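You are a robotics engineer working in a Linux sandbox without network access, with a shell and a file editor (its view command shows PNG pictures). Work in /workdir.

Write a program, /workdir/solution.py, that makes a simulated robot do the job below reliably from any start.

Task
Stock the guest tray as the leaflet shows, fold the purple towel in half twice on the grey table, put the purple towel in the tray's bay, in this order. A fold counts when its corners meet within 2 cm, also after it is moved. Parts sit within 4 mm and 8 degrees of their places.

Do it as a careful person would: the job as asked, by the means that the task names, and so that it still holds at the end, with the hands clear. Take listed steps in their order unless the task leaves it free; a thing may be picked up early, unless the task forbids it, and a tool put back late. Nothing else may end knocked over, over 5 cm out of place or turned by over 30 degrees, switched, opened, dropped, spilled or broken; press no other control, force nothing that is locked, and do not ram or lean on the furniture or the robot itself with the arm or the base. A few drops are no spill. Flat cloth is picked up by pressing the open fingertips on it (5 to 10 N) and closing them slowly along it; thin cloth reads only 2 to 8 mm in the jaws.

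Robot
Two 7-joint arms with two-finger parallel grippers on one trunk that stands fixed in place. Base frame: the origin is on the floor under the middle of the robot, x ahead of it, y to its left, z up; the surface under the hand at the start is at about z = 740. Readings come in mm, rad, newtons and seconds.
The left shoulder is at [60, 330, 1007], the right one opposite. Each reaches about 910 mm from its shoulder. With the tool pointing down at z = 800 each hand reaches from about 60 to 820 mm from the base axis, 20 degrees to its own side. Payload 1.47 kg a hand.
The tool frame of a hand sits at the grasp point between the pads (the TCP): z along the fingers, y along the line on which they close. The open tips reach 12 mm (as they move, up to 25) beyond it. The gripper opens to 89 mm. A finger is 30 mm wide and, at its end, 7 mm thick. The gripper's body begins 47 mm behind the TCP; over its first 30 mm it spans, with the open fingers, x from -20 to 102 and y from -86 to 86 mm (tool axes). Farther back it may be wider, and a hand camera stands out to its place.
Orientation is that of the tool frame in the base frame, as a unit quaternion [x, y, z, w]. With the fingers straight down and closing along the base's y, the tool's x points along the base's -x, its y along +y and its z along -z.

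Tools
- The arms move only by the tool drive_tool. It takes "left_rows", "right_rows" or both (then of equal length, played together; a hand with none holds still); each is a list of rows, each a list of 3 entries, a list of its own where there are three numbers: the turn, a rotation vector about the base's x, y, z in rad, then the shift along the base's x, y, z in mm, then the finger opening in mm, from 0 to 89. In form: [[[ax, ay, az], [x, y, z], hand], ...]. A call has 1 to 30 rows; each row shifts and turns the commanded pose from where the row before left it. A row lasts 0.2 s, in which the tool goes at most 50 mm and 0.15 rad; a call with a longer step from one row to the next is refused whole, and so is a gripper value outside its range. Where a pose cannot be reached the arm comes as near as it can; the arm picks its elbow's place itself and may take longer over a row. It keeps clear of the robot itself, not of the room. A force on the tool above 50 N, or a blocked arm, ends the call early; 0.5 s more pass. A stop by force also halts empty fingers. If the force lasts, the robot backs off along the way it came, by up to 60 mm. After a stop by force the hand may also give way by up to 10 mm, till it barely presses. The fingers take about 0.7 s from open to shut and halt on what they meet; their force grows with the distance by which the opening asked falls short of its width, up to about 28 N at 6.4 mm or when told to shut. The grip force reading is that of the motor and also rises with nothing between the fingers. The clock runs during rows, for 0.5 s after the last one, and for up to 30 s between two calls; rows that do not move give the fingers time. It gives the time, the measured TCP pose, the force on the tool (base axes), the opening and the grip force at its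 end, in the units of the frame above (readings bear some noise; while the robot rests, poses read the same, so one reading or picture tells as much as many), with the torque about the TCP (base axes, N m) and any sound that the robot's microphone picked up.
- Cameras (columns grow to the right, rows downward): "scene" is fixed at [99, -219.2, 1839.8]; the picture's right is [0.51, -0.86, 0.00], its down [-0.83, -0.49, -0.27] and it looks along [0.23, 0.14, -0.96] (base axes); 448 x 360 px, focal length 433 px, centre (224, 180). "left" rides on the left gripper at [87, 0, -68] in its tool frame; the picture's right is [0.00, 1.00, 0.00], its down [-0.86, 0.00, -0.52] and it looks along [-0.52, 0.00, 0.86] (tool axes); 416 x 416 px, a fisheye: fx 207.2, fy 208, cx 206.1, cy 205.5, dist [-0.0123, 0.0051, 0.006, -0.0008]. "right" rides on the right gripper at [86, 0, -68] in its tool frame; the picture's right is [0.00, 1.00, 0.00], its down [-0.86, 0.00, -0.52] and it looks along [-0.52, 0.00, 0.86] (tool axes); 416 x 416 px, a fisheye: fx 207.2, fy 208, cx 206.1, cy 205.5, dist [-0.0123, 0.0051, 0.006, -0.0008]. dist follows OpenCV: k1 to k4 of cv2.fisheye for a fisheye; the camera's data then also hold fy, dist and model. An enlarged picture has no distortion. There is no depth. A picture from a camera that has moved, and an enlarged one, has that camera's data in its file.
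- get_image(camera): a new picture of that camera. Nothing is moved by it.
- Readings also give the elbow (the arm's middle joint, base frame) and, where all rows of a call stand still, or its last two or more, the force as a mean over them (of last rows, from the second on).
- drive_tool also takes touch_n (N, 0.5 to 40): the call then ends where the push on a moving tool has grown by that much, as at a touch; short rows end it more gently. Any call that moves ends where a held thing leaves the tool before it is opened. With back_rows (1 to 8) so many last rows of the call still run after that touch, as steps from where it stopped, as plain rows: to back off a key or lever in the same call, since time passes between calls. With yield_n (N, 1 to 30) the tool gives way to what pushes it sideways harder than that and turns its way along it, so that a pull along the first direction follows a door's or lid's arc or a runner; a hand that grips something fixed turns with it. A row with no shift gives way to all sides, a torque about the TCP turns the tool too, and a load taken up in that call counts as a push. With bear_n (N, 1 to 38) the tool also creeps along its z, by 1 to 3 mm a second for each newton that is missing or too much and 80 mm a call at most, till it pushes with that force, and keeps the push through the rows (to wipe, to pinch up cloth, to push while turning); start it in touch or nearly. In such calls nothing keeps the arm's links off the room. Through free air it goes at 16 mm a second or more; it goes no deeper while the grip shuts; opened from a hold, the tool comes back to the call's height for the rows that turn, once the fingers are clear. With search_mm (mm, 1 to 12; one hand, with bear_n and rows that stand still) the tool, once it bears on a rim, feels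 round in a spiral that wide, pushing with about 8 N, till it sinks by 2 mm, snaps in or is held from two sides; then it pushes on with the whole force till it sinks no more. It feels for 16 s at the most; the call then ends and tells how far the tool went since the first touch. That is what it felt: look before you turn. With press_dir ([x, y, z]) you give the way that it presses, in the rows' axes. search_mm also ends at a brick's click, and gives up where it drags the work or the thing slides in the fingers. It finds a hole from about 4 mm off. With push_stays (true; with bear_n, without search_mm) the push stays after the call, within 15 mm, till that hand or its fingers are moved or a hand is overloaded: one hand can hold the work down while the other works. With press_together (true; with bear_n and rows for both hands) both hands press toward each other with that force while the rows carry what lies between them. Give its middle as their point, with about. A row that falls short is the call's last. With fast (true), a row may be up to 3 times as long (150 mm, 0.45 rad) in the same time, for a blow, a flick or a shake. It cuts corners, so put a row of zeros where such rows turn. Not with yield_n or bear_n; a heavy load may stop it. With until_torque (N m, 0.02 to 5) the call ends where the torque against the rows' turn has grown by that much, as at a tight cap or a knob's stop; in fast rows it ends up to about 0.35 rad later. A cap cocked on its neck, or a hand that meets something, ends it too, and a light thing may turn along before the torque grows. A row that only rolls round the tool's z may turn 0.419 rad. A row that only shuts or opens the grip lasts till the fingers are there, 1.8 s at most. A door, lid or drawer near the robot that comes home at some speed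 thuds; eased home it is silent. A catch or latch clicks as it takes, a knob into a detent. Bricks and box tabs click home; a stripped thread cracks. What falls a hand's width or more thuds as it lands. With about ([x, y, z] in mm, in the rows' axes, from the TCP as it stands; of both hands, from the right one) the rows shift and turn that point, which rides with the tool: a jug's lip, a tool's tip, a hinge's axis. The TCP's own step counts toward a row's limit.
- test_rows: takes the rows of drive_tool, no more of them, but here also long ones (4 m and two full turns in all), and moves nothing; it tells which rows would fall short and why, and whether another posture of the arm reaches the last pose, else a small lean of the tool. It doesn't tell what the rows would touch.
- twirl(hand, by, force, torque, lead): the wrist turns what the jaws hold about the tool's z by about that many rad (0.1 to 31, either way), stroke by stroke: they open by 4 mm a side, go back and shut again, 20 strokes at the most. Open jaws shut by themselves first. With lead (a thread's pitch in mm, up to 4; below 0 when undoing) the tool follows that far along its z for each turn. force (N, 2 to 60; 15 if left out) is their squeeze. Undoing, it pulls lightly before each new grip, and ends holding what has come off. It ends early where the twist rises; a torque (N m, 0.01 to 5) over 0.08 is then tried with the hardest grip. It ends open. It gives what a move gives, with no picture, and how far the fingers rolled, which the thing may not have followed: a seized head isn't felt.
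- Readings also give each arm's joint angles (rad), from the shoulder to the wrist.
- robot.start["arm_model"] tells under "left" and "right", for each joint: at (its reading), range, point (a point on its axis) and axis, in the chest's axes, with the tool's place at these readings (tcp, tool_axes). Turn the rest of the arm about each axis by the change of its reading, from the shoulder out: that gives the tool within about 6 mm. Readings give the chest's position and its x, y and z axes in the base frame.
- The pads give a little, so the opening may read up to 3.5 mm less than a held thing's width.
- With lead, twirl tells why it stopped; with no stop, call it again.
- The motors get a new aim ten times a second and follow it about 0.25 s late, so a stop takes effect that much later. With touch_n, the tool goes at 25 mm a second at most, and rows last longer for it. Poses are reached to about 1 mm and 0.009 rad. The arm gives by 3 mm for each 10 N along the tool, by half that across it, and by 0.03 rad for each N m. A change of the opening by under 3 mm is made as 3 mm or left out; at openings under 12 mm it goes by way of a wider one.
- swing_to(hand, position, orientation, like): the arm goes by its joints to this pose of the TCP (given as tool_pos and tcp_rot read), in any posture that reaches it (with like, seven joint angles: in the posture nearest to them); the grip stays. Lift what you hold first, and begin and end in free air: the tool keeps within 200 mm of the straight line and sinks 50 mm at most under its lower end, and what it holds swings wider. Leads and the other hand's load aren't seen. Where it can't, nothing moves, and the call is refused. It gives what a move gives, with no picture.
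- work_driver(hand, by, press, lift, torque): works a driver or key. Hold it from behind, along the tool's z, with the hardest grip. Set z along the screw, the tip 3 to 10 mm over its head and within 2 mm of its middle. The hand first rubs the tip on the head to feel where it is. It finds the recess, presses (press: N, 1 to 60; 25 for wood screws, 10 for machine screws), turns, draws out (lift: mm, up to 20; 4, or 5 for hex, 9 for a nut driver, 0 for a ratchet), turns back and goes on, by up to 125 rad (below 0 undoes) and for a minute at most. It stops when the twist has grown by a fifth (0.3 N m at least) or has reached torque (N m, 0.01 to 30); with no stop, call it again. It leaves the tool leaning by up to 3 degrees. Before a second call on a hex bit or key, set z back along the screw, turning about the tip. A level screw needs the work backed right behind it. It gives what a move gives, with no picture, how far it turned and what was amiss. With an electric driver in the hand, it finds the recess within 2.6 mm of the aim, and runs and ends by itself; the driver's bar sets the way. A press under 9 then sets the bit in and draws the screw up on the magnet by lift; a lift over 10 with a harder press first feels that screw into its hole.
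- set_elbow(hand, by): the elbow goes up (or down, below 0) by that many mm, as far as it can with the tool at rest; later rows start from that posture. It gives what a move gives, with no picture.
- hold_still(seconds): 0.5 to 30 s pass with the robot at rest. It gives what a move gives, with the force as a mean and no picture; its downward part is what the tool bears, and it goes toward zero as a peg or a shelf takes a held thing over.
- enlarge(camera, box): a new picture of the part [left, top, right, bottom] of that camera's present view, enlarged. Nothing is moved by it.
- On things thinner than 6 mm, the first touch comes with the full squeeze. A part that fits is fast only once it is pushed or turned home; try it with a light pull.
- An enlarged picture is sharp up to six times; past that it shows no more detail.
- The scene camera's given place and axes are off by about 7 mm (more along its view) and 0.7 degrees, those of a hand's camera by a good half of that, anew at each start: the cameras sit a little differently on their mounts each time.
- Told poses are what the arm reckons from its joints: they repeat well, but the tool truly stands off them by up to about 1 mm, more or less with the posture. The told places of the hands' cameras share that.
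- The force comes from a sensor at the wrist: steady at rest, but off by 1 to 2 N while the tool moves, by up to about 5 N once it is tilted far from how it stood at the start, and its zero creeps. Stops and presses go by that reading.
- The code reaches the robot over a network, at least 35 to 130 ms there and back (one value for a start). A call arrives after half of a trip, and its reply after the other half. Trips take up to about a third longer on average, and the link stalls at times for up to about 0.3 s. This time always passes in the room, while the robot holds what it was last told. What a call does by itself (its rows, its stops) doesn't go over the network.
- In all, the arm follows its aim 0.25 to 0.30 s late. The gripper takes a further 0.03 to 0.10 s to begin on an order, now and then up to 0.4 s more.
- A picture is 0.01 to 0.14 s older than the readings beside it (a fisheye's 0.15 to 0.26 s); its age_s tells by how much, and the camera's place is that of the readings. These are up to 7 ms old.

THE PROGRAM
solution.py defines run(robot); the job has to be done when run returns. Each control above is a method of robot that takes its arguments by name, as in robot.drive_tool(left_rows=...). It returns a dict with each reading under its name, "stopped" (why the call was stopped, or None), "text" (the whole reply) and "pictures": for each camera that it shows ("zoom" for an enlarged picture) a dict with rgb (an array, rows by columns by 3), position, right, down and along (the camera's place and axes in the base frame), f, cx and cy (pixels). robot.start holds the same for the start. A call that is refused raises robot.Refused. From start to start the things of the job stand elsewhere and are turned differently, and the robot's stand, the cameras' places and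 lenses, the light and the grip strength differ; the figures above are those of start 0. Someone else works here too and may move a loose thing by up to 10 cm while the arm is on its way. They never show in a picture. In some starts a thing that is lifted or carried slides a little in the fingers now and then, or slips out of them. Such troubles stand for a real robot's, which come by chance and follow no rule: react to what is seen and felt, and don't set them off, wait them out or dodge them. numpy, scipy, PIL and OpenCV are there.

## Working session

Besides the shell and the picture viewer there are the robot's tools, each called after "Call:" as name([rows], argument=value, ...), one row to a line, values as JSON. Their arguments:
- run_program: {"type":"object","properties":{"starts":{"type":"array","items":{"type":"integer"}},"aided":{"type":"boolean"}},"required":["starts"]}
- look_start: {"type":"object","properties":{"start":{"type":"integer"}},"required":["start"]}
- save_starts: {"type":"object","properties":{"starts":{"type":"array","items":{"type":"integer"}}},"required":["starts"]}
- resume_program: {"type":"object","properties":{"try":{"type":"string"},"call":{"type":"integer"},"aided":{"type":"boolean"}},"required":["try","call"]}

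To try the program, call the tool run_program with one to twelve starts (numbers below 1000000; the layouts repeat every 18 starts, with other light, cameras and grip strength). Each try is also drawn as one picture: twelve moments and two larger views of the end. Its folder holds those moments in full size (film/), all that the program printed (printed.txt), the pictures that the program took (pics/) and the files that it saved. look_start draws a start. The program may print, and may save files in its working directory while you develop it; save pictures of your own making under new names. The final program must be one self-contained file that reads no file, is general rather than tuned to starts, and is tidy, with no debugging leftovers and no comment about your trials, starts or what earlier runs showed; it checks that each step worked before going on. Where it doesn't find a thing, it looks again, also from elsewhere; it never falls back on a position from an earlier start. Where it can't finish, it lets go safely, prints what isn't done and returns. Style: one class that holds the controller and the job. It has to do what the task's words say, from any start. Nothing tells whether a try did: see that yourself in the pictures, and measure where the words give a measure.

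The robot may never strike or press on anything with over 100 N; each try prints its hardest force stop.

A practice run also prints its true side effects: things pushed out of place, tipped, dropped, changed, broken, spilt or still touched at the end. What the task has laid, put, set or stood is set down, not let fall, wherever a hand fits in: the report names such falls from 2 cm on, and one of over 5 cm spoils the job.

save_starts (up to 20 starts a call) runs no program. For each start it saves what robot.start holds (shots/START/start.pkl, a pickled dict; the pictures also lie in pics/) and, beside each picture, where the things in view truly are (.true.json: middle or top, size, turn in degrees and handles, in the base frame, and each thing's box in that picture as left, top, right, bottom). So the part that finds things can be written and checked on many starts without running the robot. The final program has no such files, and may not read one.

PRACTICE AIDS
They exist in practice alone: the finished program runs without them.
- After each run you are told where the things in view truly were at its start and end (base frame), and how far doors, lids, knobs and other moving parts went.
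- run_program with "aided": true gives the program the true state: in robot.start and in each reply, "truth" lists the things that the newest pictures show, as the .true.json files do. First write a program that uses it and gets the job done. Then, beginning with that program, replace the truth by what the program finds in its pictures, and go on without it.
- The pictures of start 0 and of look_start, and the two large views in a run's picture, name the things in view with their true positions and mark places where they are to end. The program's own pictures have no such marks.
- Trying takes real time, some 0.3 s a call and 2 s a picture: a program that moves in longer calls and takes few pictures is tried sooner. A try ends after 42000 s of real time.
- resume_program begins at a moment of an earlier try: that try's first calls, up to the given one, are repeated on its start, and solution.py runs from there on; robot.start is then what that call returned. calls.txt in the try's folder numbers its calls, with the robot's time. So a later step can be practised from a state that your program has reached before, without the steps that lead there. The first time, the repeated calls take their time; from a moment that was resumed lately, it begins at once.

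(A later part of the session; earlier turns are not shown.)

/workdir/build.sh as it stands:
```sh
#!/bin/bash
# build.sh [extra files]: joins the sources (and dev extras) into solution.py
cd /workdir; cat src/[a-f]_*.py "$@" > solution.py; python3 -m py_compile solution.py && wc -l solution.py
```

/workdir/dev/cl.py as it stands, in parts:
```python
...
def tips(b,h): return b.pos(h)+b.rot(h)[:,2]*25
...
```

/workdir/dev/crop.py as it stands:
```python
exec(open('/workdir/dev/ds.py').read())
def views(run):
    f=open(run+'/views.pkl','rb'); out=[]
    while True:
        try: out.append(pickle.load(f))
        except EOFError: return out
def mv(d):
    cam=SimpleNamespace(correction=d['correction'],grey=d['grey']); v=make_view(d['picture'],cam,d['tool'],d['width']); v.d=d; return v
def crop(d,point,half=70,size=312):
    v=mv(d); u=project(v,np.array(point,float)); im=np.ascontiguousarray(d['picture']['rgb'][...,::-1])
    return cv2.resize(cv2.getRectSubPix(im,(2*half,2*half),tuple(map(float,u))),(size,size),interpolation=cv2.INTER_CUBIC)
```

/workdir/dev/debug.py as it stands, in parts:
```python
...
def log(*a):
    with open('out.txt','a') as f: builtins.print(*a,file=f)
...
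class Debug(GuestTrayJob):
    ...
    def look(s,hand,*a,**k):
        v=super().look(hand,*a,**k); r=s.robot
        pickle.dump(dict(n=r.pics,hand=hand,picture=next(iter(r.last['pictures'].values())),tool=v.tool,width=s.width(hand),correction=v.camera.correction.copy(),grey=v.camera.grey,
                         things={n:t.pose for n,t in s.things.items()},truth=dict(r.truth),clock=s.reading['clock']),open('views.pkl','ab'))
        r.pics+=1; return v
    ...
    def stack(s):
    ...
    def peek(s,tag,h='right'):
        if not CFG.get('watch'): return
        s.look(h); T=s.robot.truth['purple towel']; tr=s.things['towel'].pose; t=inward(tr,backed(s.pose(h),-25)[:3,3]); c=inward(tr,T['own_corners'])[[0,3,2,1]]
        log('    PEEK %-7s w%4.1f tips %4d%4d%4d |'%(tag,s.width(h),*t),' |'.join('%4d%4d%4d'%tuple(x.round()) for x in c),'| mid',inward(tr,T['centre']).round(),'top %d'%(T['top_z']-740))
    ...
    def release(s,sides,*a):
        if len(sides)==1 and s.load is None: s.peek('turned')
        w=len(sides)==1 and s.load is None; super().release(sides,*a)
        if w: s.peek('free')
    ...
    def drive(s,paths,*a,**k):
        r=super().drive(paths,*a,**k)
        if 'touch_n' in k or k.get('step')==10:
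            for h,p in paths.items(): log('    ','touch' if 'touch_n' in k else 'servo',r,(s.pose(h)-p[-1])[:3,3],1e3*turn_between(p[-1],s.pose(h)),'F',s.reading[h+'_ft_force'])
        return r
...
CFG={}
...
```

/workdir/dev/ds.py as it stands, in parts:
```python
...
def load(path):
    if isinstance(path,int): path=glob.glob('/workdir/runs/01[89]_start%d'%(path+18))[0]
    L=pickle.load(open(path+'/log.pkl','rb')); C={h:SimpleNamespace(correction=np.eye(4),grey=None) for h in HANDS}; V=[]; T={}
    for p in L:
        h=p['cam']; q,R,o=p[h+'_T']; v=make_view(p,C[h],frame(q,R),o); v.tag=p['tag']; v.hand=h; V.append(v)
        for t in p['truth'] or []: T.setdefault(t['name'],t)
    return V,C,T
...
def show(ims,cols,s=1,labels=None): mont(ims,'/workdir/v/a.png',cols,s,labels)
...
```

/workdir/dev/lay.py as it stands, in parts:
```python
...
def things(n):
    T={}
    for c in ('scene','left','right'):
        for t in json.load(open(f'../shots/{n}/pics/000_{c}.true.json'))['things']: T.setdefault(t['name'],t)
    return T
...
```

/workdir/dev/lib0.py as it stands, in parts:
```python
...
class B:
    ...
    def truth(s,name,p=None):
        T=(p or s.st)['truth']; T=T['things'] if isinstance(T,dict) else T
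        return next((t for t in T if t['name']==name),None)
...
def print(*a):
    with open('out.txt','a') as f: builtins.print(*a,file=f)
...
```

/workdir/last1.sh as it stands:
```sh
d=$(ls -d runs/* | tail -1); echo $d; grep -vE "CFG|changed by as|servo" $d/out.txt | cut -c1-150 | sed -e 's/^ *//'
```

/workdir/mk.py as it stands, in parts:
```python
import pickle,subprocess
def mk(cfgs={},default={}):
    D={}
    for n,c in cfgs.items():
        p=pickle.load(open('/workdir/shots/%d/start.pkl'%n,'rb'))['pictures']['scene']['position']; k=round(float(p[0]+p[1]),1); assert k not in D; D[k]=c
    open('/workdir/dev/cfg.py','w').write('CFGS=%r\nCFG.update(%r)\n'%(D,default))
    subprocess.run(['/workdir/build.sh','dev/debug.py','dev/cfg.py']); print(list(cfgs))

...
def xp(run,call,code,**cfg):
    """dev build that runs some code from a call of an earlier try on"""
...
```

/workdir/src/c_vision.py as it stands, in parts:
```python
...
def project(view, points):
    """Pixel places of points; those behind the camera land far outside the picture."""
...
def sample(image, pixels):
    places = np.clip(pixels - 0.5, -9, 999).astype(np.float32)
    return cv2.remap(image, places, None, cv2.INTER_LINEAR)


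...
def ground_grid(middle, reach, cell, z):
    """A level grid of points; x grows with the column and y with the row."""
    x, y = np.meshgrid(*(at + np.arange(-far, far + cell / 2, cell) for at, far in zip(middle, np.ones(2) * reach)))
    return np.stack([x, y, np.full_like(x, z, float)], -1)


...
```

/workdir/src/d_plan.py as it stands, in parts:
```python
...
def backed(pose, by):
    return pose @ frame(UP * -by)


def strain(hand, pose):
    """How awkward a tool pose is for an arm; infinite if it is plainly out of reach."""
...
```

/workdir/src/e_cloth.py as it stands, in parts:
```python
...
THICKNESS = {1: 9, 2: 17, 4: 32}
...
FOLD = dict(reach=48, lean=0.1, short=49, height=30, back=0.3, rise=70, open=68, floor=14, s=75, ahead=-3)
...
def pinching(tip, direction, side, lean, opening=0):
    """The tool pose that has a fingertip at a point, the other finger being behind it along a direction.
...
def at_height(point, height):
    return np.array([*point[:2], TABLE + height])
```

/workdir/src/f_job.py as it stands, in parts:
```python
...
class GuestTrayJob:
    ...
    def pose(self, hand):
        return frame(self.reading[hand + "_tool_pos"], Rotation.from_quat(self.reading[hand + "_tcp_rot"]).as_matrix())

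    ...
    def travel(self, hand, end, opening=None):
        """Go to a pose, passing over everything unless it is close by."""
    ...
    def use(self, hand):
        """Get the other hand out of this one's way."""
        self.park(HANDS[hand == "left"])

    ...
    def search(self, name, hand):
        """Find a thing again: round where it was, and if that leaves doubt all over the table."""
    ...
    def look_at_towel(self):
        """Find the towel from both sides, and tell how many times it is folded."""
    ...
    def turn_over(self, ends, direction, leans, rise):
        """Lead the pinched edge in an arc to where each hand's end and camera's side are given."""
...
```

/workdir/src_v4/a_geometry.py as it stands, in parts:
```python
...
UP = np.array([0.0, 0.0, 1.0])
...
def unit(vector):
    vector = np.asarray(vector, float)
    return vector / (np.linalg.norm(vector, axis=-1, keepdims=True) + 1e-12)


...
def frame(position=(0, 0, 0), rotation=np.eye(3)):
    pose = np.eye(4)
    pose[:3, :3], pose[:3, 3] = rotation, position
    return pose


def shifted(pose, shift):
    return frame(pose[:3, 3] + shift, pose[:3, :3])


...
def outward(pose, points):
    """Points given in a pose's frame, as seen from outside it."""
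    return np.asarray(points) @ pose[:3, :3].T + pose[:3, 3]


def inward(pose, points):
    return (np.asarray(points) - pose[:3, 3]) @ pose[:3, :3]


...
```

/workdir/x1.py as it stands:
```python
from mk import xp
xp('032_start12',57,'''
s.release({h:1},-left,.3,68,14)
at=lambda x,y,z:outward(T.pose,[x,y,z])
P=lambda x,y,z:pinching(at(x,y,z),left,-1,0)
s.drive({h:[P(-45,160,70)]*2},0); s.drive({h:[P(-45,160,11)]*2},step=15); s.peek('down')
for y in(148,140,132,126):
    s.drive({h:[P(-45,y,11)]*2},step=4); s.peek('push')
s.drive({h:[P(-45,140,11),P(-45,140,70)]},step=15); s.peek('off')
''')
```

```bash
cd /workdir; ./last1.sh
```

```text
runs/035_start12
release 68 14 [t108 c0 cpu0]
PEEK turned  w 8.1 tips    0  73  26 |  -75 109   3 | -72 119   9 | -69  66  47 | -52  44  28 | mid [11. 59. 16.] top 53
PEEK free    w68.0 tips    1  99 110 |  -75 109   3 | -73 119   7 | -65 143   9 | -61 129  24 | mid [12. 69. 13.] top 40
PEEK down    w 0.0 tips  -41 169  33 |  -75 109   3 | -73 119   7 | -65 143   8 | -61 129  24 | mid [12. 69. 13.] top 40
stop: stopped in row 4 (right hand): the force on the tool passed its limit 
Traceback (most recent call last):
File "solution.py", line 1733, in run
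~~~~~~~~~~~~~~~~~^^
File "solution.py", line 1748, in xp
s.drive({h:[P(-45,y,11)]*2},step=4); s.peek('push')
~~~~~~~^^^^^^^^^^^^^^^^^^^^^^^^^^^^
File "solution.py", line 1702, in drive
r=super().drive(paths,*a,**k)
File "solution.py", line 1040, in drive
raise RuntimeError(self.reading["stopped"])
RuntimeError: stopped in row 4 (right hand): the force on the tool passed its limit at 53 N (the readings are from after the stop); the commanded pose

END t118 calls 8 pics 3 cpu 1 left bulges 344 491
```

```bash
cd /workdir && sed -i 's/P(-45,160,70)/P(-45,153.5,70)/; s/P(-45,160,11)\]\*2},step=15)/P(-45,153.5,30),P(-45,153.5,11),P(-45,153.5,11)]},step=12)/' x1.py && python3 x1.py
```

```text
(no output)
```

Call:
resume_program(try="032_start12", call=57, aided=true)

```text
start 12: the program ran to its end; ended at 119 s after 8 calls; force stops 1, the hardest at 56 N; side effects: gt soap is still touched; picture: runs/036_start12/film.png
truly, at the start (base frame, mm): bamboo guest tray middle [409.0, -391.0, 752.0], turned -85.0 degrees; white soap dish middle [305.0, 396.0, 758.0], turned 70.0 degrees; bamboo soap rack middle [406.0, 278.0, 753.0], turned -92.0 degrees; orange guest soap middle [279.0, 142.0, 762.0], turned -169.0 degrees; blue tooth mug middle [399.0, 184.0, 790.0], turned -92.0 degrees; green guest bottle middle [279.0, 231.0, 790.0], turned -77.0 degrees; pink guest bottle middle [361.0, 118.0, 790.0], turned 56.0 degrees; yellow guest bottle middle [410.0, 435.0, 754.0], turned -5.0 degrees; purple towel middle [439.0, -49.0, 743.0], its own corners [[266.0, 75.0, 743.0], [266.0, -173.0, 743.0], [608.0, -169.0, 743.0], [612.0, 72.0, 749.0]], 100% lying open; grey table top [645.0, -70.0, 740.0], turned -90.0 degrees; tray's bay top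 [404.0, -337.0, 747.0], turned -85.0 degrees; toiletries board middle [357.0, 245.0, 744.0], turned -92.0 degrees; guest tray leaflet middle [710.0, -120.0, 873.0], turned -90.0 degrees
truly, at the end (base frame, mm): bamboo guest tray middle [409.0, -391.0, 752.0], turned -85.0 degrees; white soap dish middle [305.0, 396.0, 758.0], turned 70.0 degrees; bamboo soap rack middle [406.0, 279.0, 753.0], turned -92.0 degrees; orange guest soap middle [281.0, 152.0, 763.0], turned -169.0 degrees; blue tooth mug middle [400.0, 184.0, 790.0], turned -92.0 degrees; green guest bottle middle [279.0, 232.0, 790.0], turned -77.0 degrees; pink guest bottle middle [361.0, 119.0, 790.0], turned 56.0 degrees; yellow guest bottle middle [410.0, 435.0, 754.0], turned -5.0 degrees; purple towel middle [327.0, 28.0, 753.0], its own corners [[242.0, 71.0, 743.0], [257.0, 92.0, 763.0], [252.0, 105.0, 749.0], [244.0, 81.0, 747.0]], 29% lying open; grey table top [645.0, -70.0, 740.0], turned -90.0 degrees; toiletries board middle [357.0, 246.0, 744.0], turned -92.0 degrees
CRASH
```

```bash
cd /workdir; ./last1.sh
```

```text
runs/036_start12
release 68 14 [t108 c0 cpu1]
PEEK turned  w 8.1 tips    0  73  26 |  -75 109   3 | -72 119   9 | -69  66  47 | -52  44  28 | mid [11. 59. 16.] top 53
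PEEK free    w68.0 tips    1 100 110 |  -75 109   3 | -73 119   7 | -66 143   9 | -61 129  23 | mid [12. 69. 13.] top 39
PEEK down    w 0.0 tips  -43 160  33 |  -75 109   3 | -73 119   7 | -66 143   9 | -61 129  23 | mid [12. 69. 13.] top 39
stop: stopped in row 3 (right hand): the force on the tool passed its limit 
Traceback (most recent call last):
File "solution.py", line 1733, in run
~~~~~~~~~~~~~~~~~^^
File "solution.py", line 1748, in xp
s.drive({h:[P(-45,y,11)]*2},step=4); s.peek('push')
~~~~~~~^^^^^^^^^^^^^^^^^^^^^^^^^^^^
File "solution.py", line 1702, in drive
r=super().drive(paths,*a,**k)
File "solution.py", line 1040, in drive
raise RuntimeError(self.reading["stopped"])
RuntimeError: stopped in row 3 (right hand): the force on the tool passed its limit at 56 N (the readings are from after the stop); the commanded pose

END t119 calls 8 pics 3 cpu 1 left bulges 344 491
```

```bash
cd /workdir && cat > x1.py <<'EOF'
from mk import xp
xp('032_start12',57,'''
s.release({h:1},-left,.3,68,14)
at=lambda x,y,z:outward(T.pose,[x,y,z])
P=lambda x,y,z:pinching(at(x,y,z),left,1,0)
s.travel(h,P(8,155,110),0); s.drive({h:[P(8,155,30),P(8,155,11),P(8,155,11)]},step=15); s.peek('down')
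for y in(146,138,131,125):
    s.drive({h:[P(8,y,11)]*2},step=4); s.peek('push')
s.drive({h:[P(8,140,11),P(8,140,70)]},step=15); s.peek('off')
''')
EOF
python3 x1.py
```

```text
(no output)
```

Call:
resume_program(try="032_start12", call=57, aided=true)

```text
start 12: the program ran to its end; ended at 130 s after 17 calls; force stops 0; side effects: none; picture: runs/037_start12/film.png
truly, at the start (base frame, mm): bamboo guest tray middle [409.0, -391.0, 752.0], turned -85.0 degrees; white soap dish middle [305.0, 396.0, 758.0], turned 70.0 degrees; bamboo soap rack middle [406.0, 278.0, 753.0], turned -92.0 degrees; orange guest soap middle [279.0, 142.0, 762.0], turned -169.0 degrees; blue tooth mug middle [399.0, 184.0, 790.0], turned -92.0 degrees; green guest bottle middle [279.0, 231.0, 790.0], turned -77.0 degrees; pink guest bottle middle [361.0, 118.0, 790.0], turned 56.0 degrees; yellow guest bottle middle [410.0, 435.0, 754.0], turned -5.0 degrees; purple towel middle [439.0, -49.0, 743.0], its own corners [[266.0, 75.0, 743.0], [266.0, -173.0, 743.0], [608.0, -169.0, 743.0], [612.0, 72.0, 749.0]], 100% lying open; grey table top [645.0, -70.0, 740.0], turned -90.0 degrees; tray's bay top [404.0, -337.0, 747.0], turned -85.0 degrees; toiletries board middle [357.0, 245.0, 744.0], turned -92.0 degrees; guest tray leaflet middle [710.0, -120.0, 873.0], turned -90.0 degrees
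truly, at the end (base frame, mm): bamboo guest tray middle [409.0, -391.0, 752.0], turned -85.0 degrees; white soap dish middle [305.0, 396.0, 758.0], turned 70.0 degrees; bamboo soap rack middle [406.0, 278.0, 753.0], turned -92.0 degrees; orange guest soap middle [279.0, 142.0, 762.0], turned -169.0 degrees; blue tooth mug middle [399.0, 184.0, 790.0], turned -92.0 degrees; green guest bottle middle [279.0, 231.0, 790.0], turned -77.0 degrees; pink guest bottle middle [361.0, 118.0, 790.0], turned 56.0 degrees; yellow guest bottle middle [410.0, 435.0, 754.0], turned -5.0 degrees; purple towel middle [327.0, 26.0, 753.0], its own corners [[242.0, 69.0, 743.0], [256.0, 89.0, 764.0], [253.0, 103.0, 749.0], [245.0, 79.0, 747.0]], 29% lying open; grey table top [645.0, -70.0, 740.0], turned -90.0 degrees; tray's bay top [404.0, -337.0, 747.0], turned -85.0 degrees; toiletries board middle [357.0, 245.0, 744.0], turned -92.0 degrees; guest tray leaflet middle [710.0, -120.0, 873.0], turned -90.0 degrees
```

```bash
cd /workdir; ./last1.sh
```

```text
runs/037_start12
release 68 14 [t108 c0 cpu1]
PEEK turned  w 8.1 tips    0  73  26 |  -75 109   3 | -72 119   9 | -69  66  47 | -52  44  28 | mid [11. 59. 16.] top 53
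PEEK free    w68.0 tips    1  99 110 |  -75 109   3 | -73 119   7 | -66 143   9 | -61 130  23 | mid [12. 69. 13.] top 42
PEEK down    w 0.0 tips    7 155  10 |  -75 109   3 | -73 119   7 | -66 143   9 | -61 130  23 | mid [12. 69. 13.] top 43
PEEK push    w 0.0 tips    8 145  10 |  -75 109   3 | -73 119   7 | -65 143  10 | -61 130  23 | mid [12. 69. 13.] top 43
PEEK push    w 0.0 tips    8 138  10 |  -75 109   3 | -73 120   7 | -65 144  13 | -61 130  23 | mid [12. 69. 13.] top 43
PEEK push    w 0.0 tips    7 130  11 |  -75 109   3 | -73 120   8 | -62 141  27 | -60 130  27 | mid [12. 68. 13.] top 45
PEEK push    w 0.0 tips    8 124  10 |  -75 107   3 | -71 118   8 | -59 138  30 | -59 127  29 | mid [12. 66. 13.] top 45
PEEK off     w 0.0 tips    8 139  70 |  -75 107   3 | -72 117   7 | -65 141   9 | -62 127  24 | mid [12. 67. 13.] top 42
END t130 calls 17 pics 8 cpu 1 left bulges 344 491
```

```bash
cd /workdir && cat > x1.py <<'EOF'
from mk import xp
xp('032_start12',57,'''
s.release({h:1},-left,.3,68,14)
at=lambda x,y,z:outward(T.pose,[x,y,z])
P=lambda x,y,z:pinching(at(x,y,z),left,-1,0)
for x,y0,z in((-45,25,21),(-45,20,17),(-45,15,13)):
    s.drive({h:[P(x,y0,60)]*2},0); s.drive({h:[P(x,y0,z)]*3},step=12); log('F',s.reading['right_ft_force']); s.peek('down')
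    s.drive({h:[P(x,y0-16,z)]*2},step=4); s.peek('roll')
    s.drive({h:[P(x,y0-16,60)]},step=15); s.peek('off')
''')
EOF
python3 x1.py
```

```text
(no output)
```

Call:
resume_program(try="032_start12", call=57, aided=true)

```text
start 12: the program ran to its end; ended at 133 s after 25 calls; force stops 0; side effects: none; picture: runs/038_start12/film.png
truly, at the start (base frame, mm): bamboo guest tray middle [409.0, -391.0, 752.0], turned -85.0 degrees; white soap dish middle [305.0, 396.0, 758.0], turned 70.0 degrees; bamboo soap rack middle [406.0, 278.0, 753.0], turned -92.0 degrees; orange guest soap middle [279.0, 142.0, 762.0], turned -169.0 degrees; blue tooth mug middle [399.0, 184.0, 790.0], turned -92.0 degrees; green guest bottle middle [279.0, 231.0, 790.0], turned -77.0 degrees; pink guest bottle middle [361.0, 118.0, 790.0], turned 56.0 degrees; yellow guest bottle middle [410.0, 435.0, 754.0], turned -5.0 degrees; purple towel middle [439.0, -49.0, 743.0], its own corners [[266.0, 75.0, 743.0], [266.0, -173.0, 743.0], [608.0, -169.0, 743.0], [612.0, 72.0, 749.0]], 100% lying open; grey table top [645.0, -70.0, 740.0], turned -90.0 degrees; tray's bay top [404.0, -337.0, 747.0], turned -85.0 degrees; toiletries board middle [357.0, 245.0, 744.0], turned -92.0 degrees; guest tray leaflet middle [710.0, -120.0, 873.0], turned -90.0 degrees
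truly, at the end (base frame, mm): bamboo guest tray middle [409.0, -391.0, 752.0], turned -85.0 degrees; white soap dish middle [305.0, 396.0, 758.0], turned 70.0 degrees; bamboo soap rack middle [406.0, 278.0, 753.0], turned -92.0 degrees; orange guest soap middle [279.0, 142.0, 762.0], turned -169.0 degrees; blue tooth mug middle [399.0, 184.0, 790.0], turned -92.0 degrees; green guest bottle middle [279.0, 231.0, 790.0], turned -77.0 degrees; pink guest bottle middle [361.0, 118.0, 790.0], turned 56.0 degrees; yellow guest bottle middle [410.0, 435.0, 754.0], turned -5.0 degrees; purple towel middle [318.0, -6.0, 752.0], its own corners [[226.0, 18.0, 743.0], [231.0, 36.0, 764.0], [229.0, 54.0, 746.0], [226.0, 29.0, 747.0]], 29% lying open; grey table top [645.0, -70.0, 740.0], turned -90.0 degrees; tray's bay top [404.0, -337.0, 747.0], turned -85.0 degrees; toiletries board middle [357.0, 245.0, 744.0], turned -92.0 degrees; guest tray leaflet middle [710.0, -120.0, 873.0], turned -90.0 degrees
```

```bash
cd /workdir; ./last1.sh
```

```text
runs/038_start12
release 68 14 [t108 c0 cpu1]
PEEK turned  w 8.1 tips    0  73  26 |  -75 109   3 | -72 119   9 | -69  66  47 | -52  44  28 | mid [11. 59. 16.] top 53
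PEEK free    w68.0 tips    1  99 110 |  -75 109   3 | -73 119   7 | -66 143   9 | -61 130  23 | mid [12. 69. 13.] top 39
F [0.2, 0.5, 0.1]
PEEK down    w 0.0 tips  -45  25  20 |  -76 108   3 | -73 118   7 | -66 142   9 | -62 129  23 | mid [12. 69. 12.] top 39
PEEK roll    w 0.0 tips  -44   8  20 |  -81  91   3 | -81 102   7 | -76 126   6 | -71 112  23 | mid [ 9. 61. 12.] top 39
PEEK off     w 0.0 tips  -45   9  59 |  -81  91   3 | -81 102   7 | -76 126   6 | -71 112  24 | mid [ 9. 61. 12.] top 39
F [0.3, -0.2, 0.6]
PEEK down    w 0.0 tips  -45  20  16 |  -81  92   3 | -81 103   7 | -76 127   7 | -72 111  24 | mid [ 9. 61. 12.] top 39
PEEK roll    w 0.0 tips  -45   3  16 |  -86  72   3 | -85  83   7 | -82 109   7 | -78  93  24 | mid [ 6. 49. 12.] top 40
PEEK off     w 0.0 tips  -44   4  59 |  -86  72   3 | -85  83   7 | -82 109   6 | -78  93  24 | mid [ 6. 48. 12.] top 39
F [-0.4, -0.7, 3.1]
PEEK down    w 0.0 tips  -44  15  13 |  -86  72   3 | -85  83   7 | -82 108   6 | -79  91  24 | mid [ 6. 49. 12.] top 39
PEEK roll    w 0.0 tips  -45   0  13 |  -88  56   3 | -87  67   7 | -86  92   6 | -83  75  24 | mid [ 4. 36. 12.] top 39
PEEK off     w 0.0 tips  -45  -3  57 |  -89  55   3 | -89  66   7 | -87  91   6 | -85  74  24 | mid [ 4. 35. 12.] top 39
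END t133 calls 25 pics 11 cpu 2 left bulges 344 492
```

```bash
cd /workdir && cat > dev/t22.py <<'EOF'
exec(open('/workdir/dev/crop.py').read())
import re
ims=[];lab=[]
S=sys.argv[2:]
for k in(2,3,4):
  for s in S:
    run='runs/%s_start%s'%(sys.argv[1],s); L=open(run+'/out.txt').read().split('\n'); D=views(run)
    a=[int(re.search(r'pic(\d+)',l).group(1)) for l in L if 'HALF' in l and ' pic' in l][0]
    d=D[a+k]; p=backed(d['tool'],-25 if k<4 else -100)[:3,3]
    im=crop(d,p,95 if k<4 else 70,300); ims.append(np.clip(im*1.6,0,255).astype('u1')); lab.append(s)
show(ims,len(S),1,lab)
EOF
python3 dev/t22.py 032 12 2 17 35
```

```text
(no output)
```

View /workdir/v/a.png

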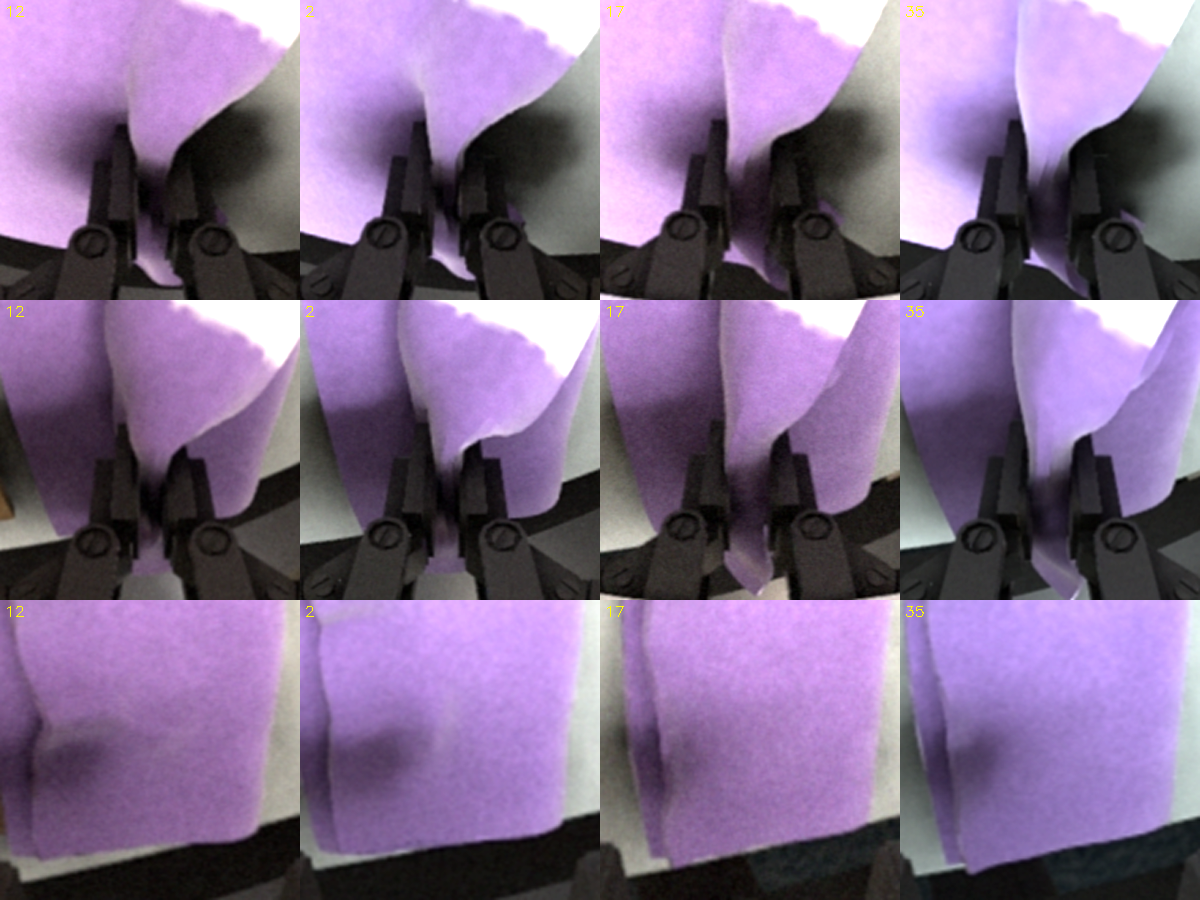

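```bash
cd /workdir && cat > x1.py <<'EOF'
from mk import xp
import sys
code='''
near_left, near_right, far_right, far_left = T.corners if hasattr(T,'corners') else [0]*4
at=lambda x,y,z:outward(T.pose,[x,y,z])
def sweep(x,y,reach,lean,last,lean2=None):
    opening=(reach+10)/np.cos(lean); height=max(17,6+opening*np.sin(lean))
    O=[opening]*7+[*np.arange(opening-3.4,max(last+1,11),-3.4)]+[last]*2
    s.drive({h:[pinching(at(x,y,height),left,-1,lean,max(o,11)) for o in O]},O,bear_n=7); s.peek('pinched'); log('grip',s.reading['right_grip_force'])
def way(x,pts,peek=0):
    path=[pinching(at(x,y,z),left,-1,l) for y,z,l in pts]
    if not peek: s.drive({h:path},step=15)
    else:
        for p in path: s.drive({h:[p]},step=15); s.peek('way')
'''+sys.argv[1]
xp('032_start12',53,code)
EOF
python3 x1.py "
sweep(7,-77,48,.1,0)
way(4,[(-70,30,.1),(-40,55,0),(0,62,-.1),(40,48,-.2),(76,30,-.3)])
s.release({h:1},-left,.3,68,14)
"
```

```text
(no output)
```

Call:
resume_program(try="032_start12", call=53, aided=true)

```text
start 12: the program ran to its end; ended at 115 s after 7 calls; force stops 0; side effects: none; picture: runs/039_start12/film.png
truly, at the start (base frame, mm): bamboo guest tray middle [409.0, -391.0, 752.0], turned -85.0 degrees; white soap dish middle [305.0, 396.0, 758.0], turned 70.0 degrees; bamboo soap rack middle [406.0, 278.0, 753.0], turned -92.0 degrees; orange guest soap middle [279.0, 142.0, 762.0], turned -169.0 degrees; blue tooth mug middle [399.0, 184.0, 790.0], turned -92.0 degrees; green guest bottle middle [279.0, 231.0, 790.0], turned -77.0 degrees; pink guest bottle middle [361.0, 118.0, 790.0], turned 56.0 degrees; yellow guest bottle middle [410.0, 435.0, 754.0], turned -5.0 degrees; purple towel middle [439.0, -49.0,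 743.0], its own corners [[266.0, 75.0, 743.0], [266.0, -173.0, 743.0], [608.0, -169.0, 743.0], [612.0, 72.0, 749.0]], 100% lying open; grey table top [645.0, -70.0, 740.0], turned -90.0 degrees; tray's bay top [404.0, -337.0, 747.0], turned -85.0 degrees; toiletries board middle [357.0, 245.0, 744.0], turned -92.0 degrees; guest tray leaflet middle [710.0, -120.0, 873.0], turned -90.0 degrees
truly, at the end (base frame, mm): bamboo guest tray middle [409.0, -391.0, 752.0], turned -85.0 degrees; white soap dish middle [305.0, 396.0, 758.0], turned 70.0 degrees; bamboo soap rack middle [406.0, 278.0, 753.0], turned -92.0 degrees; orange guest soap middle [279.0, 142.0, 762.0], turned -169.0 degrees; blue tooth mug middle [399.0, 184.0, 790.0], turned -92.0 degrees; green guest bottle middle [279.0, 231.0, 790.0], turned -77.0 degrees; pink guest bottle middle [360.0, 120.0, 790.0], turned 49.0 degrees; yellow guest bottle middle [410.0, 435.0, 754.0], turned -5.0 degrees; purple towel middle [326.0, 23.0, 752.0], its own corners [[242.0, 78.0, 743.0], [251.0, 78.0, 767.0], [248.0, 88.0, 753.0], [245.0, 89.0, 747.0]], 26% lying open; grey table top [645.0, -70.0, 740.0], turned -90.0 degrees; tray's bay top [404.0, -337.0, 747.0], turned -85.0 degrees; toiletries board middle [357.0, 245.0, 744.0], turned -92.0 degrees; guest tray leaflet middle [710.0, -120.0, 873.0], turned -90.0 degrees
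```

```bash
cd /workdir; ./last1.sh
```

```text
runs/039_start12
PEEK pinched w10.9 tips    9 -79   4 |  -75 111   3 | -73 122  12 | -50-117  35 | -33-124   3 | mid [13. -1.  8.] top 36
grip 28.2
release 68 14 [t110 c3 cpu1]
PEEK turned  w 9.5 tips    3  75  26 |  -75 116   3 | -72 127  11 | -66  62  59 | -45  40  34 | mid [11. 58. 17.] top 68
PEEK free    w67.5 tips    3 101 111 |  -75 116   3 | -73 127   7 | -70 126  13 | -66 116  27 | mid [11. 64. 12.] top 35
END t115 calls 7 pics 3 cpu 1 left bulges 344 491
```

```bash
cd /workdir && cat src/d_plan.py | sed -n 1,66p; cat src/d_plan.py | sed -n 85,135p; python3 -c "
import pickle;m=pickle.load(open('shots/0/start.pkl','rb'))['arm_model']['right']
for k,v in m.items(): print(k,v)"
```

```text
# ---------------------------------------------------------------------------------------- planning

SHOULDERS = {"left": np.array([60.0, 330, 1007]), "right": np.array([60.0, -330, 1007])}
# Where the tools wait and where they look over the table from, and which way their cameras stand out.
PARKING = {"left": (300, 480, 60), "right": (340, -540, 0)}
SURVEY = {"left": ((400, 330, -90), (363, 400, 0), (363, 230, 0), (363, 60, 0), (400, 140, 90), (400, 350, 90)),
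          "right": ((440, -150, 90), (430, -340, 90), (400, -400, 0), (430, -480, -90), (430, -300, -90),
                    (450, -100, -90))}
PARTS_ZONE = ((410, 240), (230, 400))
TRAY_ZONE = ((430, -400), (260, 340))
TABLE_ZONE = ((430, -20), (260, 660))
# How far below its top a flat part is gripped.
GRIP_DEPTH = {"dish": 10, "rack": 7, "soap": 16}
# The height above the table that the fingertips keep over the rim round a flat part's seat.
TIP_FLOOR = {"dish": 26, "rack": 38.5, "soap": 38.5}
# How far a part may be from its seat, sideways, in height and in angle.
PLAY = {name: np.array([3.2, 4, 0.11] if name in ("rack", "soap") else [4.5, 4.5, 0.12]) for name in PARTS}
# The height above which nothing stands but the leaflet.
CLEAR = TABLE + 108


def pointing_down(position, camera_heading, lean=(0, 0, 0)):
    return frame(position, turn(lean) @ turn(UP * camera_heading) @ np.diag([1.0, -1, -1]))


def bearing(hand, position):
    return heading(position - SHOULDERS[hand])


def posture(hand, pose):
    """A tool's lean, and its swivel, which is 0 when the camera points away from the shoulder."""
    lean = arc_between(-UP, pose[:3, 2])
    return lean, wrap(heading(turn(-lean) @ pose[:3, 0]) - bearing(hand, pose[:3, 3]))


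def glide(hand, start, end, count):
    """Poses on a straight line, turning the way round that the wrist allows."""
    (lean, swivel), (last_lean, last_swivel) = posture(hand, start), posture(hand, end)
    poses = []
    for share in np.linspace(0, 1, count + 1)[1:]:
        position = start[:3, 3] + share * (end - start)[:3, 3]
        poses.append(pointing_down(position, bearing(hand, position) + swivel + share * (last_swivel - swivel),
                                   lean + share * (last_lean - lean)))
    return poses


def backed(pose, by):
    return pose @ frame(UP * -by)


def strain(hand, pose):
    """How awkward a tool pose is for an arm; infinite if it is plainly out of reach."""
    lean, swivel = posture(hand, pose)
    wrist = backed(pose, 250)[:3, 3] - SHOULDERS[hand]
    reach = np.hypot(*wrist[:2])
    if abs(swivel) > 2.75 or reach > 690 or np.linalg.norm(lean) > 1.3:
        return np.inf
    leaning_in = max(0, pose[:2, 2] @ wrist[:2] / reach)
    return ((swivel / 2.4) ** 4 + np.linalg.norm(lean) + 3 * lean @ lean + (max(0, reach - 620) / 50) ** 2
            + leaning_in * max(0, 450 - reach) / 25)


@lru_cache(None)
def gripper_points(opening):

def crowding(pose, opening, things):
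    """How little room the gripper has at a pose; infinite if it would touch something."""
    local = gripper_points(round(opening))
    points, allowance = outward(pose, local), 5 * (local[:, 2] < -20)
    if gaps(forearm_points(pose), things).min() < 0:
        return np.inf
    floor = np.minimum(points[:, 2] - TABLE, gaps(points, [thing for thing in things if thing.name in GROUNDS]))
    side = (gaps(points, [thing for thing in things if thing.name not in GROUNDS]) - allowance / 2).min()
    if (floor - allowance).min() < 1 or side < 1.5:
        return np.inf
    return 4 * max(0, 1 - side / 14) ** 2


def grip(point, closing, down, pitch, width, depth):
    """A tool pose, pitched about its closing line, whose fingers shut on a width and reach past a point."""
    approach = turn(closing * pitch) @ down
    reach = (depth - 15 * abs(np.sin(pitch))) / np.cos(pitch)
    rotation = np.c_[np.cross(closing, approach), closing, approach]
    return frame(point + approach * (reach - fingertip(width)), rotation)


def grips(thing):
    """Ways to take a part as it lies: the tool's pose, the width met, the most room round it and how poor the hold is."""
    pose, half, found = thing.pose, thing.shape.half, []
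    if thing.name in FLAT:
        top = outward(pose, UP * half[2])
        for axis, way, aside, pitch, share in product((1, 0), (1, -1), (0, 9, -9), (0, 0.2, -0.2, 0.4, -0.4), (1, 0.7)):
            width, depth = 2 * half[axis], share * GRIP_DEPTH[thing.name]
            if share == 1 or abs(pitch) < 0.3:
                take = grip(top + aside * pose[:3, 1 - axis], way * pose[:3, axis], -pose[:3, 2], pitch, width, depth)
                found.append((take, width, 89 - width, 0.08 * abs(aside) + 8 * abs(pitch) + 8 * (1 - share) + 9 * (width > 76)))
        if thing.name == "rack":
            found += [(grip(top, way * pose[:3, 0], -pose[:3, 2], 0, 30, 4), 30, 3.5, 9) for way in (1, -1)]
    elif pose[2, 2] > 0.7:
        point, width = outward(pose, UP * (26 if thing.name == "mug" else 14)), 2 * half[0]
        for yaw, pitch in product(np.radians(np.arange(0, 360, 15)), (0, 0.4, -0.4)):
            closing = unit(np.cross(pose[:3, 2], turn(UP * yaw)[0]))
            found.append((grip(point, closing, -pose[:3, 2], pitch, width, 11 + 12 * abs(pitch)), width, 16, 0))
    else:
        point, width = outward(pose, UP * 8), 2 * half[0]
        for pitch, way, roll in product((-0.35, 0, 0.35, 0.6, 0.8, 1.0), (1, -1), (0, 0.3, -0.3)):
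            down = turn(pose[:3, 2] * roll) @ -UP
            closing, depth = way * unit(np.cross(pose[:3, 2], down)), min(half[0] - 3.5, 20) - 20 * abs(roll)
            found.append((grip(point, closing, down, way * pitch, width, depth), width, 16, 25 * abs(roll)))
    return found


def turns_of(name, pose, alike=True):
    """A pose turned about its upright; if alike, only as the part's symmetry makes it look the same."""
    step = 180 if alike and name in FLAT else 15
at [2.00294, -0.7957, -1.55736, 1.72665, -0.80111, 1.47061, -2.58763]
range [[-3.05433, 3.05433], [-2.02458, 2.05949], [-3.05433, 3.05433], [-0.05236, 3.15905], [-3.05433, 3.05433], [-1.65806, 3.10669], [-3.05433, 3.05433]]
point [[60.0, -330.0, 0.0], [60.0, -330.0, 0.0], [147.7, -520.1, 205.0], [195.1, -497.6, 205.5], [518.9, -363.1, 225.3], [518.9, -363.1, 225.3], [583.7, -323.2, 128.3]]
axis [[0.0, 0.0, 1.0], [-0.9081, -0.4188, 0.0], [0.2992, -0.6487, 0.6998], [-0.3052, 0.6298, 0.7143], [0.8467, 0.5228, -0.0992], [-0.5254, 0.8509, -0.0005], [0.001, 0.0, -1.0]]
slides [False, False, False, False, False, False, False]
tcp [583.8, -323.2, -21.5]
tool_axes [[-1.0, 0.0007, -0.001], [0.0007, 1.0, 0.0], [0.001, 0.0, -1.0]]
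```

View /workdir/start0/pics/000_scene.png

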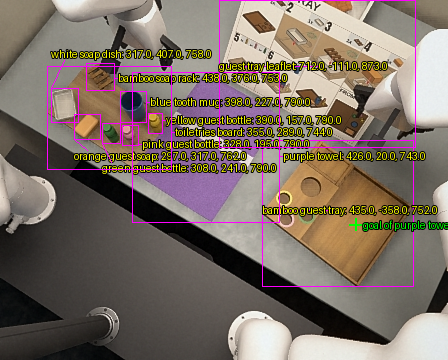

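```bash
cd /workdir && cat > dev/t23.py <<'EOF'
exec(open('/workdir/dev/crop.py').read())
ims=[];lab=[]
for s in sys.argv[2:]:
    D=views('runs/%s_start%s'%(sys.argv[1],s))
    d=[d for d in D if d['hand']=='right' and abs(d['tool'][0,0]-1)<.1][0]; v=mv(d)
    y=d['tool'][1,3]+100; g=ground_grid((220,y),(140,200),1,0); im=sample(v.rgb,project(v,outward(frame((0,0,740)),g)))
    im=np.clip(im**.5*330,0,255).astype('u1')[...,::-1].copy()
    for x in range(100,360,20): cv2.line(im,(x-80,0),(x-80,14 if x%100 else 30),(0,0,255))
    ims.append(im); lab.append(s); print(d['tool'][:3,3])
show(ims,4,1,lab)
EOF
python3 dev/t23.py 032 12 1 2 17; sed -n 131,140p src/a_geometry.py
```

```text
[ 400.3 -400.1  934.7]
[ 399.8 -400.1  934.9]
[ 400.1 -399.7  934.4]
[ 400.1 -400.7  934.9]
def gripper_blocks(opening):
    """The gripper, its camera and the wrist, in the tool frame."""
    tip, gap = fingertip(opening), opening / 2
    blocks = [block((-20, 37), (-52, 52), (-150, -47), 15), block((30, 102), (-26, 26), (-112, -47)),
              block((-53, -30), (-25, 25), (-115, -75)), block((-52, 52), (-52, 52), (-290, -140), 50)]
    for side in (-1, 1):
        for wide, thick, near, far in ((15, 8, 0, 10), (15, 12, 10, 30), (16, 20, 30, 40), (19, 30, 40, 52),
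                                       (19, 41, 52, 85)):
            blocks.append(block((-wide, wide), (side * gap, side * (gap + thick)), (tip - far, tip - near)))
    return np.array(blocks)
```

View /workdir/v/a.png

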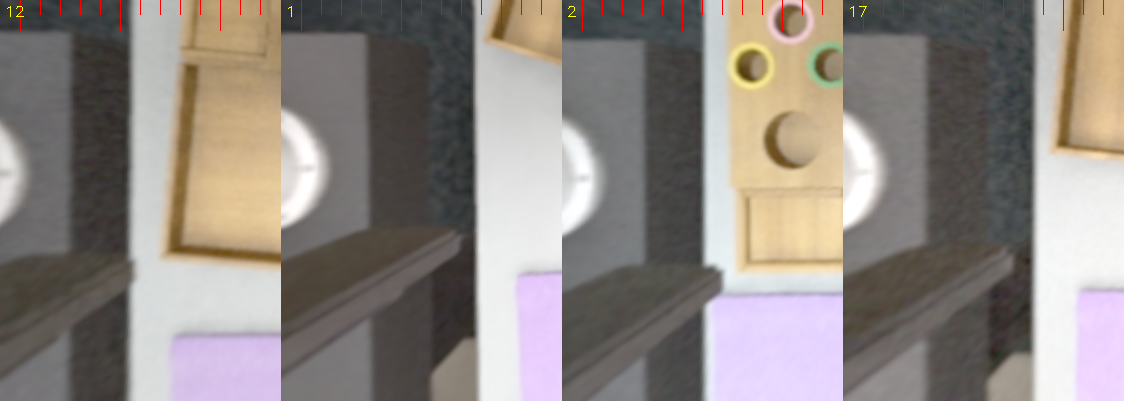

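```bash
cd /workdir && cat > dev/xa.py <<'EOF'

def truth_corners(s,h='right'):
    s.look(h); return inward(s.things['towel'].pose,s.robot.truth['purple towel']['own_corners'])
def sweep(s,place,direction,side,opening,lean,last,layers,bear=7):
    h='right'; height=max(THICKNESS[layers],6+opening*np.sin(lean))
    O=[opening]*7+[*np.arange(opening-3.4,max(last+1,5+3*layers),-3.4)]+[last]*2
    path=[pinching(at_height(place,height),direction,side,lean,max(o,5+3*layers)) for o in O]
    s.travel(h,shifted(path[0],UP*50),opening); s.drive({h:path[:2]},step=20)
    s.drive({h:path},O,bear_n=bear); s.peek('pinched'); log('    grip',s.reading['right_grip_force'])
def fold_left(s):
    towel=s.things['towel']; h='right'; F=FOLD
    near_left, near_right, far_right, far_left = towel.corners
    ahead, left = towel.pose[:3, 0], towel.pose[:3, 1]
    width = (near_left + far_left - near_right - far_right) @ left / 2
    x=inward(towel.pose, towel.corners)[:2, 0].mean() + F["s"]; at=lambda *p:outward(towel.pose,p)
    s.use(h); s.peek('before')
    sweep(s,at(x,F['reach']-width/2,0),left,-1,(F['reach']+14)/np.cos(F['lean']),F['lean'],F.get('last',0),2)
    y=F['reach']-width/2-30
    s.drive({h:[pinching(at(x,y,22),left,-1,F['lean'])]*2},step=6); s.peek('taut')
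    c=truth_corners(s); tips=inward(towel.pose,backed(s.pose(h),-25)[:3,3]); edge=(c[0,1]+c[3,1])/2
    end=2*edge-tips[1]-248+F.get('const',4); log('    END',round(end),'held',round(248-edge+tips[1]))
    s.turn_over({h:(at(x+F['ahead'],end,F['height']),-1)},left,(F['lean'],-F['back']),F['rise'])
    s.release({h:1},-left,F['back'],F['reach']+20,F['floor'])
    towel.pose = shifted(towel.pose, left * (width / 4-25))
def carry_towel(s):
    h='right'; H=CFG['hop']; T=s.things['towel']
    P=lambda y,z:pinching(outward(T.pose,[0,y,z]),T.pose[:3,1],-1,0)
    s.use(h); s.travel(h,P(-45,80),0); s.drive({h:[P(-45,17)]*2+[P(-85,17)]*2+[P(-85,80)]},step=8); T.pose=shifted(T.pose,-40*T.pose[:3,1])
    for _ in range(2):
        s.look_at_towel(); T=s.things['towel']; s.use(h)
        d=T.pose[:3,:3]@unit(np.array([*H['d'],0.])); o=H['o']; lean=H.get('lean',0); place=outward(T.pose,[*H['at'],0])+d*o/2*(lean==0)
        side=min((-1,1),key=lambda side:strain(h,pinching(place,d,side,lean)))
        s.peek('before'); sweep(s,place,d,side,o,lean,H.get('last',0),4,H.get('bear',7)); down=s.pose(h)
        if lean:
            s.drive({h:[shifted(down,d*a+UP*b) for a,b in((16,27),(34,55),(44,150))]},step=20); s.peek('hang')
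            s.drive({h:[shifted(down,d*a+UP*b) for a,b in((90,150),(80,100),(50,60),(20,30),(0,14),(-15,10))]},step=15); s.peek('down')
            s.release({h:side},d,.15,60,4)
        else:
            s.drive({h:[shifted(down,UP*130)]},step=20); s.peek('hang'); s.drive({h:[shifted(down,UP*8)]},step=12); s.peek('down')
            O=[s.openings[h]]*3+[*np.arange(s.width(h)+3.4,o,3.4)]; mid=backed(s.pose(h),-25)[:3,3]
            s.drive({h:[pinching(mid+d*max(e,s.width(h))/2,d,side,0,max(e,s.width(h))) for e in O]},O,bear_n=H.get('out',4),awaited='left the tool'); s.peek('opened')
            s.drive({h:[shifted(s.pose(h),UP*90)]},step=25); s.peek('free')
        log('HOPPED',s.stack())
Debug.fold_left=fold_left; Debug.carry_towel=carry_towel; Debug.final=lambda s:None
EOF
sed -i "s/^def mk(cfgs={},default={}):/def mk(cfgs={},default={},extra=[]):/; 0,/'dev\/debug.py','dev\/cfg.py'\]); print/s//'dev\/debug.py',*extra,'dev\/cfg.py']); print/" mk.py
cat > b1.py <<'EOF'
from mk import mk
H=[dict(at=(-40,0),d=(0,1),o=88),dict(at=(-40,0),d=(0,1),o=88,last=24),dict(at=(0,0),d=(0,1),o=64,bear=10),dict(at=(-35,20),d=(1,0),o=88),
   dict(at=(0,0),d=(1,0),o=88,last=24),dict(at=(-30,-40),d=(1,0),o=88),dict(at=(-45,45),d=(1,0),o=70),dict(at=(-25,15),d=(-1,1),o=88),
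   dict(at=(26,0),d=(-1,0),o=76,lean=.25),dict(at=(-31,35),d=(1,0),o=72,lean=.3),dict(at=(-60,15),d=(0,-1),o=68,lean=.3),dict(at=(-55,5),d=(0,1),o=83,lean=.25,last=24)]
F=[dict(reach=r,last=l) for r in(36,43,50) for l in(0,14)]*2
S=[0,3,8,10, 11,1,2,12, 13,14,17,35]
mk({s:dict(towel=1,watch=1,hop=h,fold=f) for s,h,f in zip(S,H,F)},extra=['dev/xa.py'])
EOF
python3 b1.py
```

```text
1783 solution.py
[0, 3, 8, 10, 11, 1, 2, 12, 13, 14, 17, 35]
```

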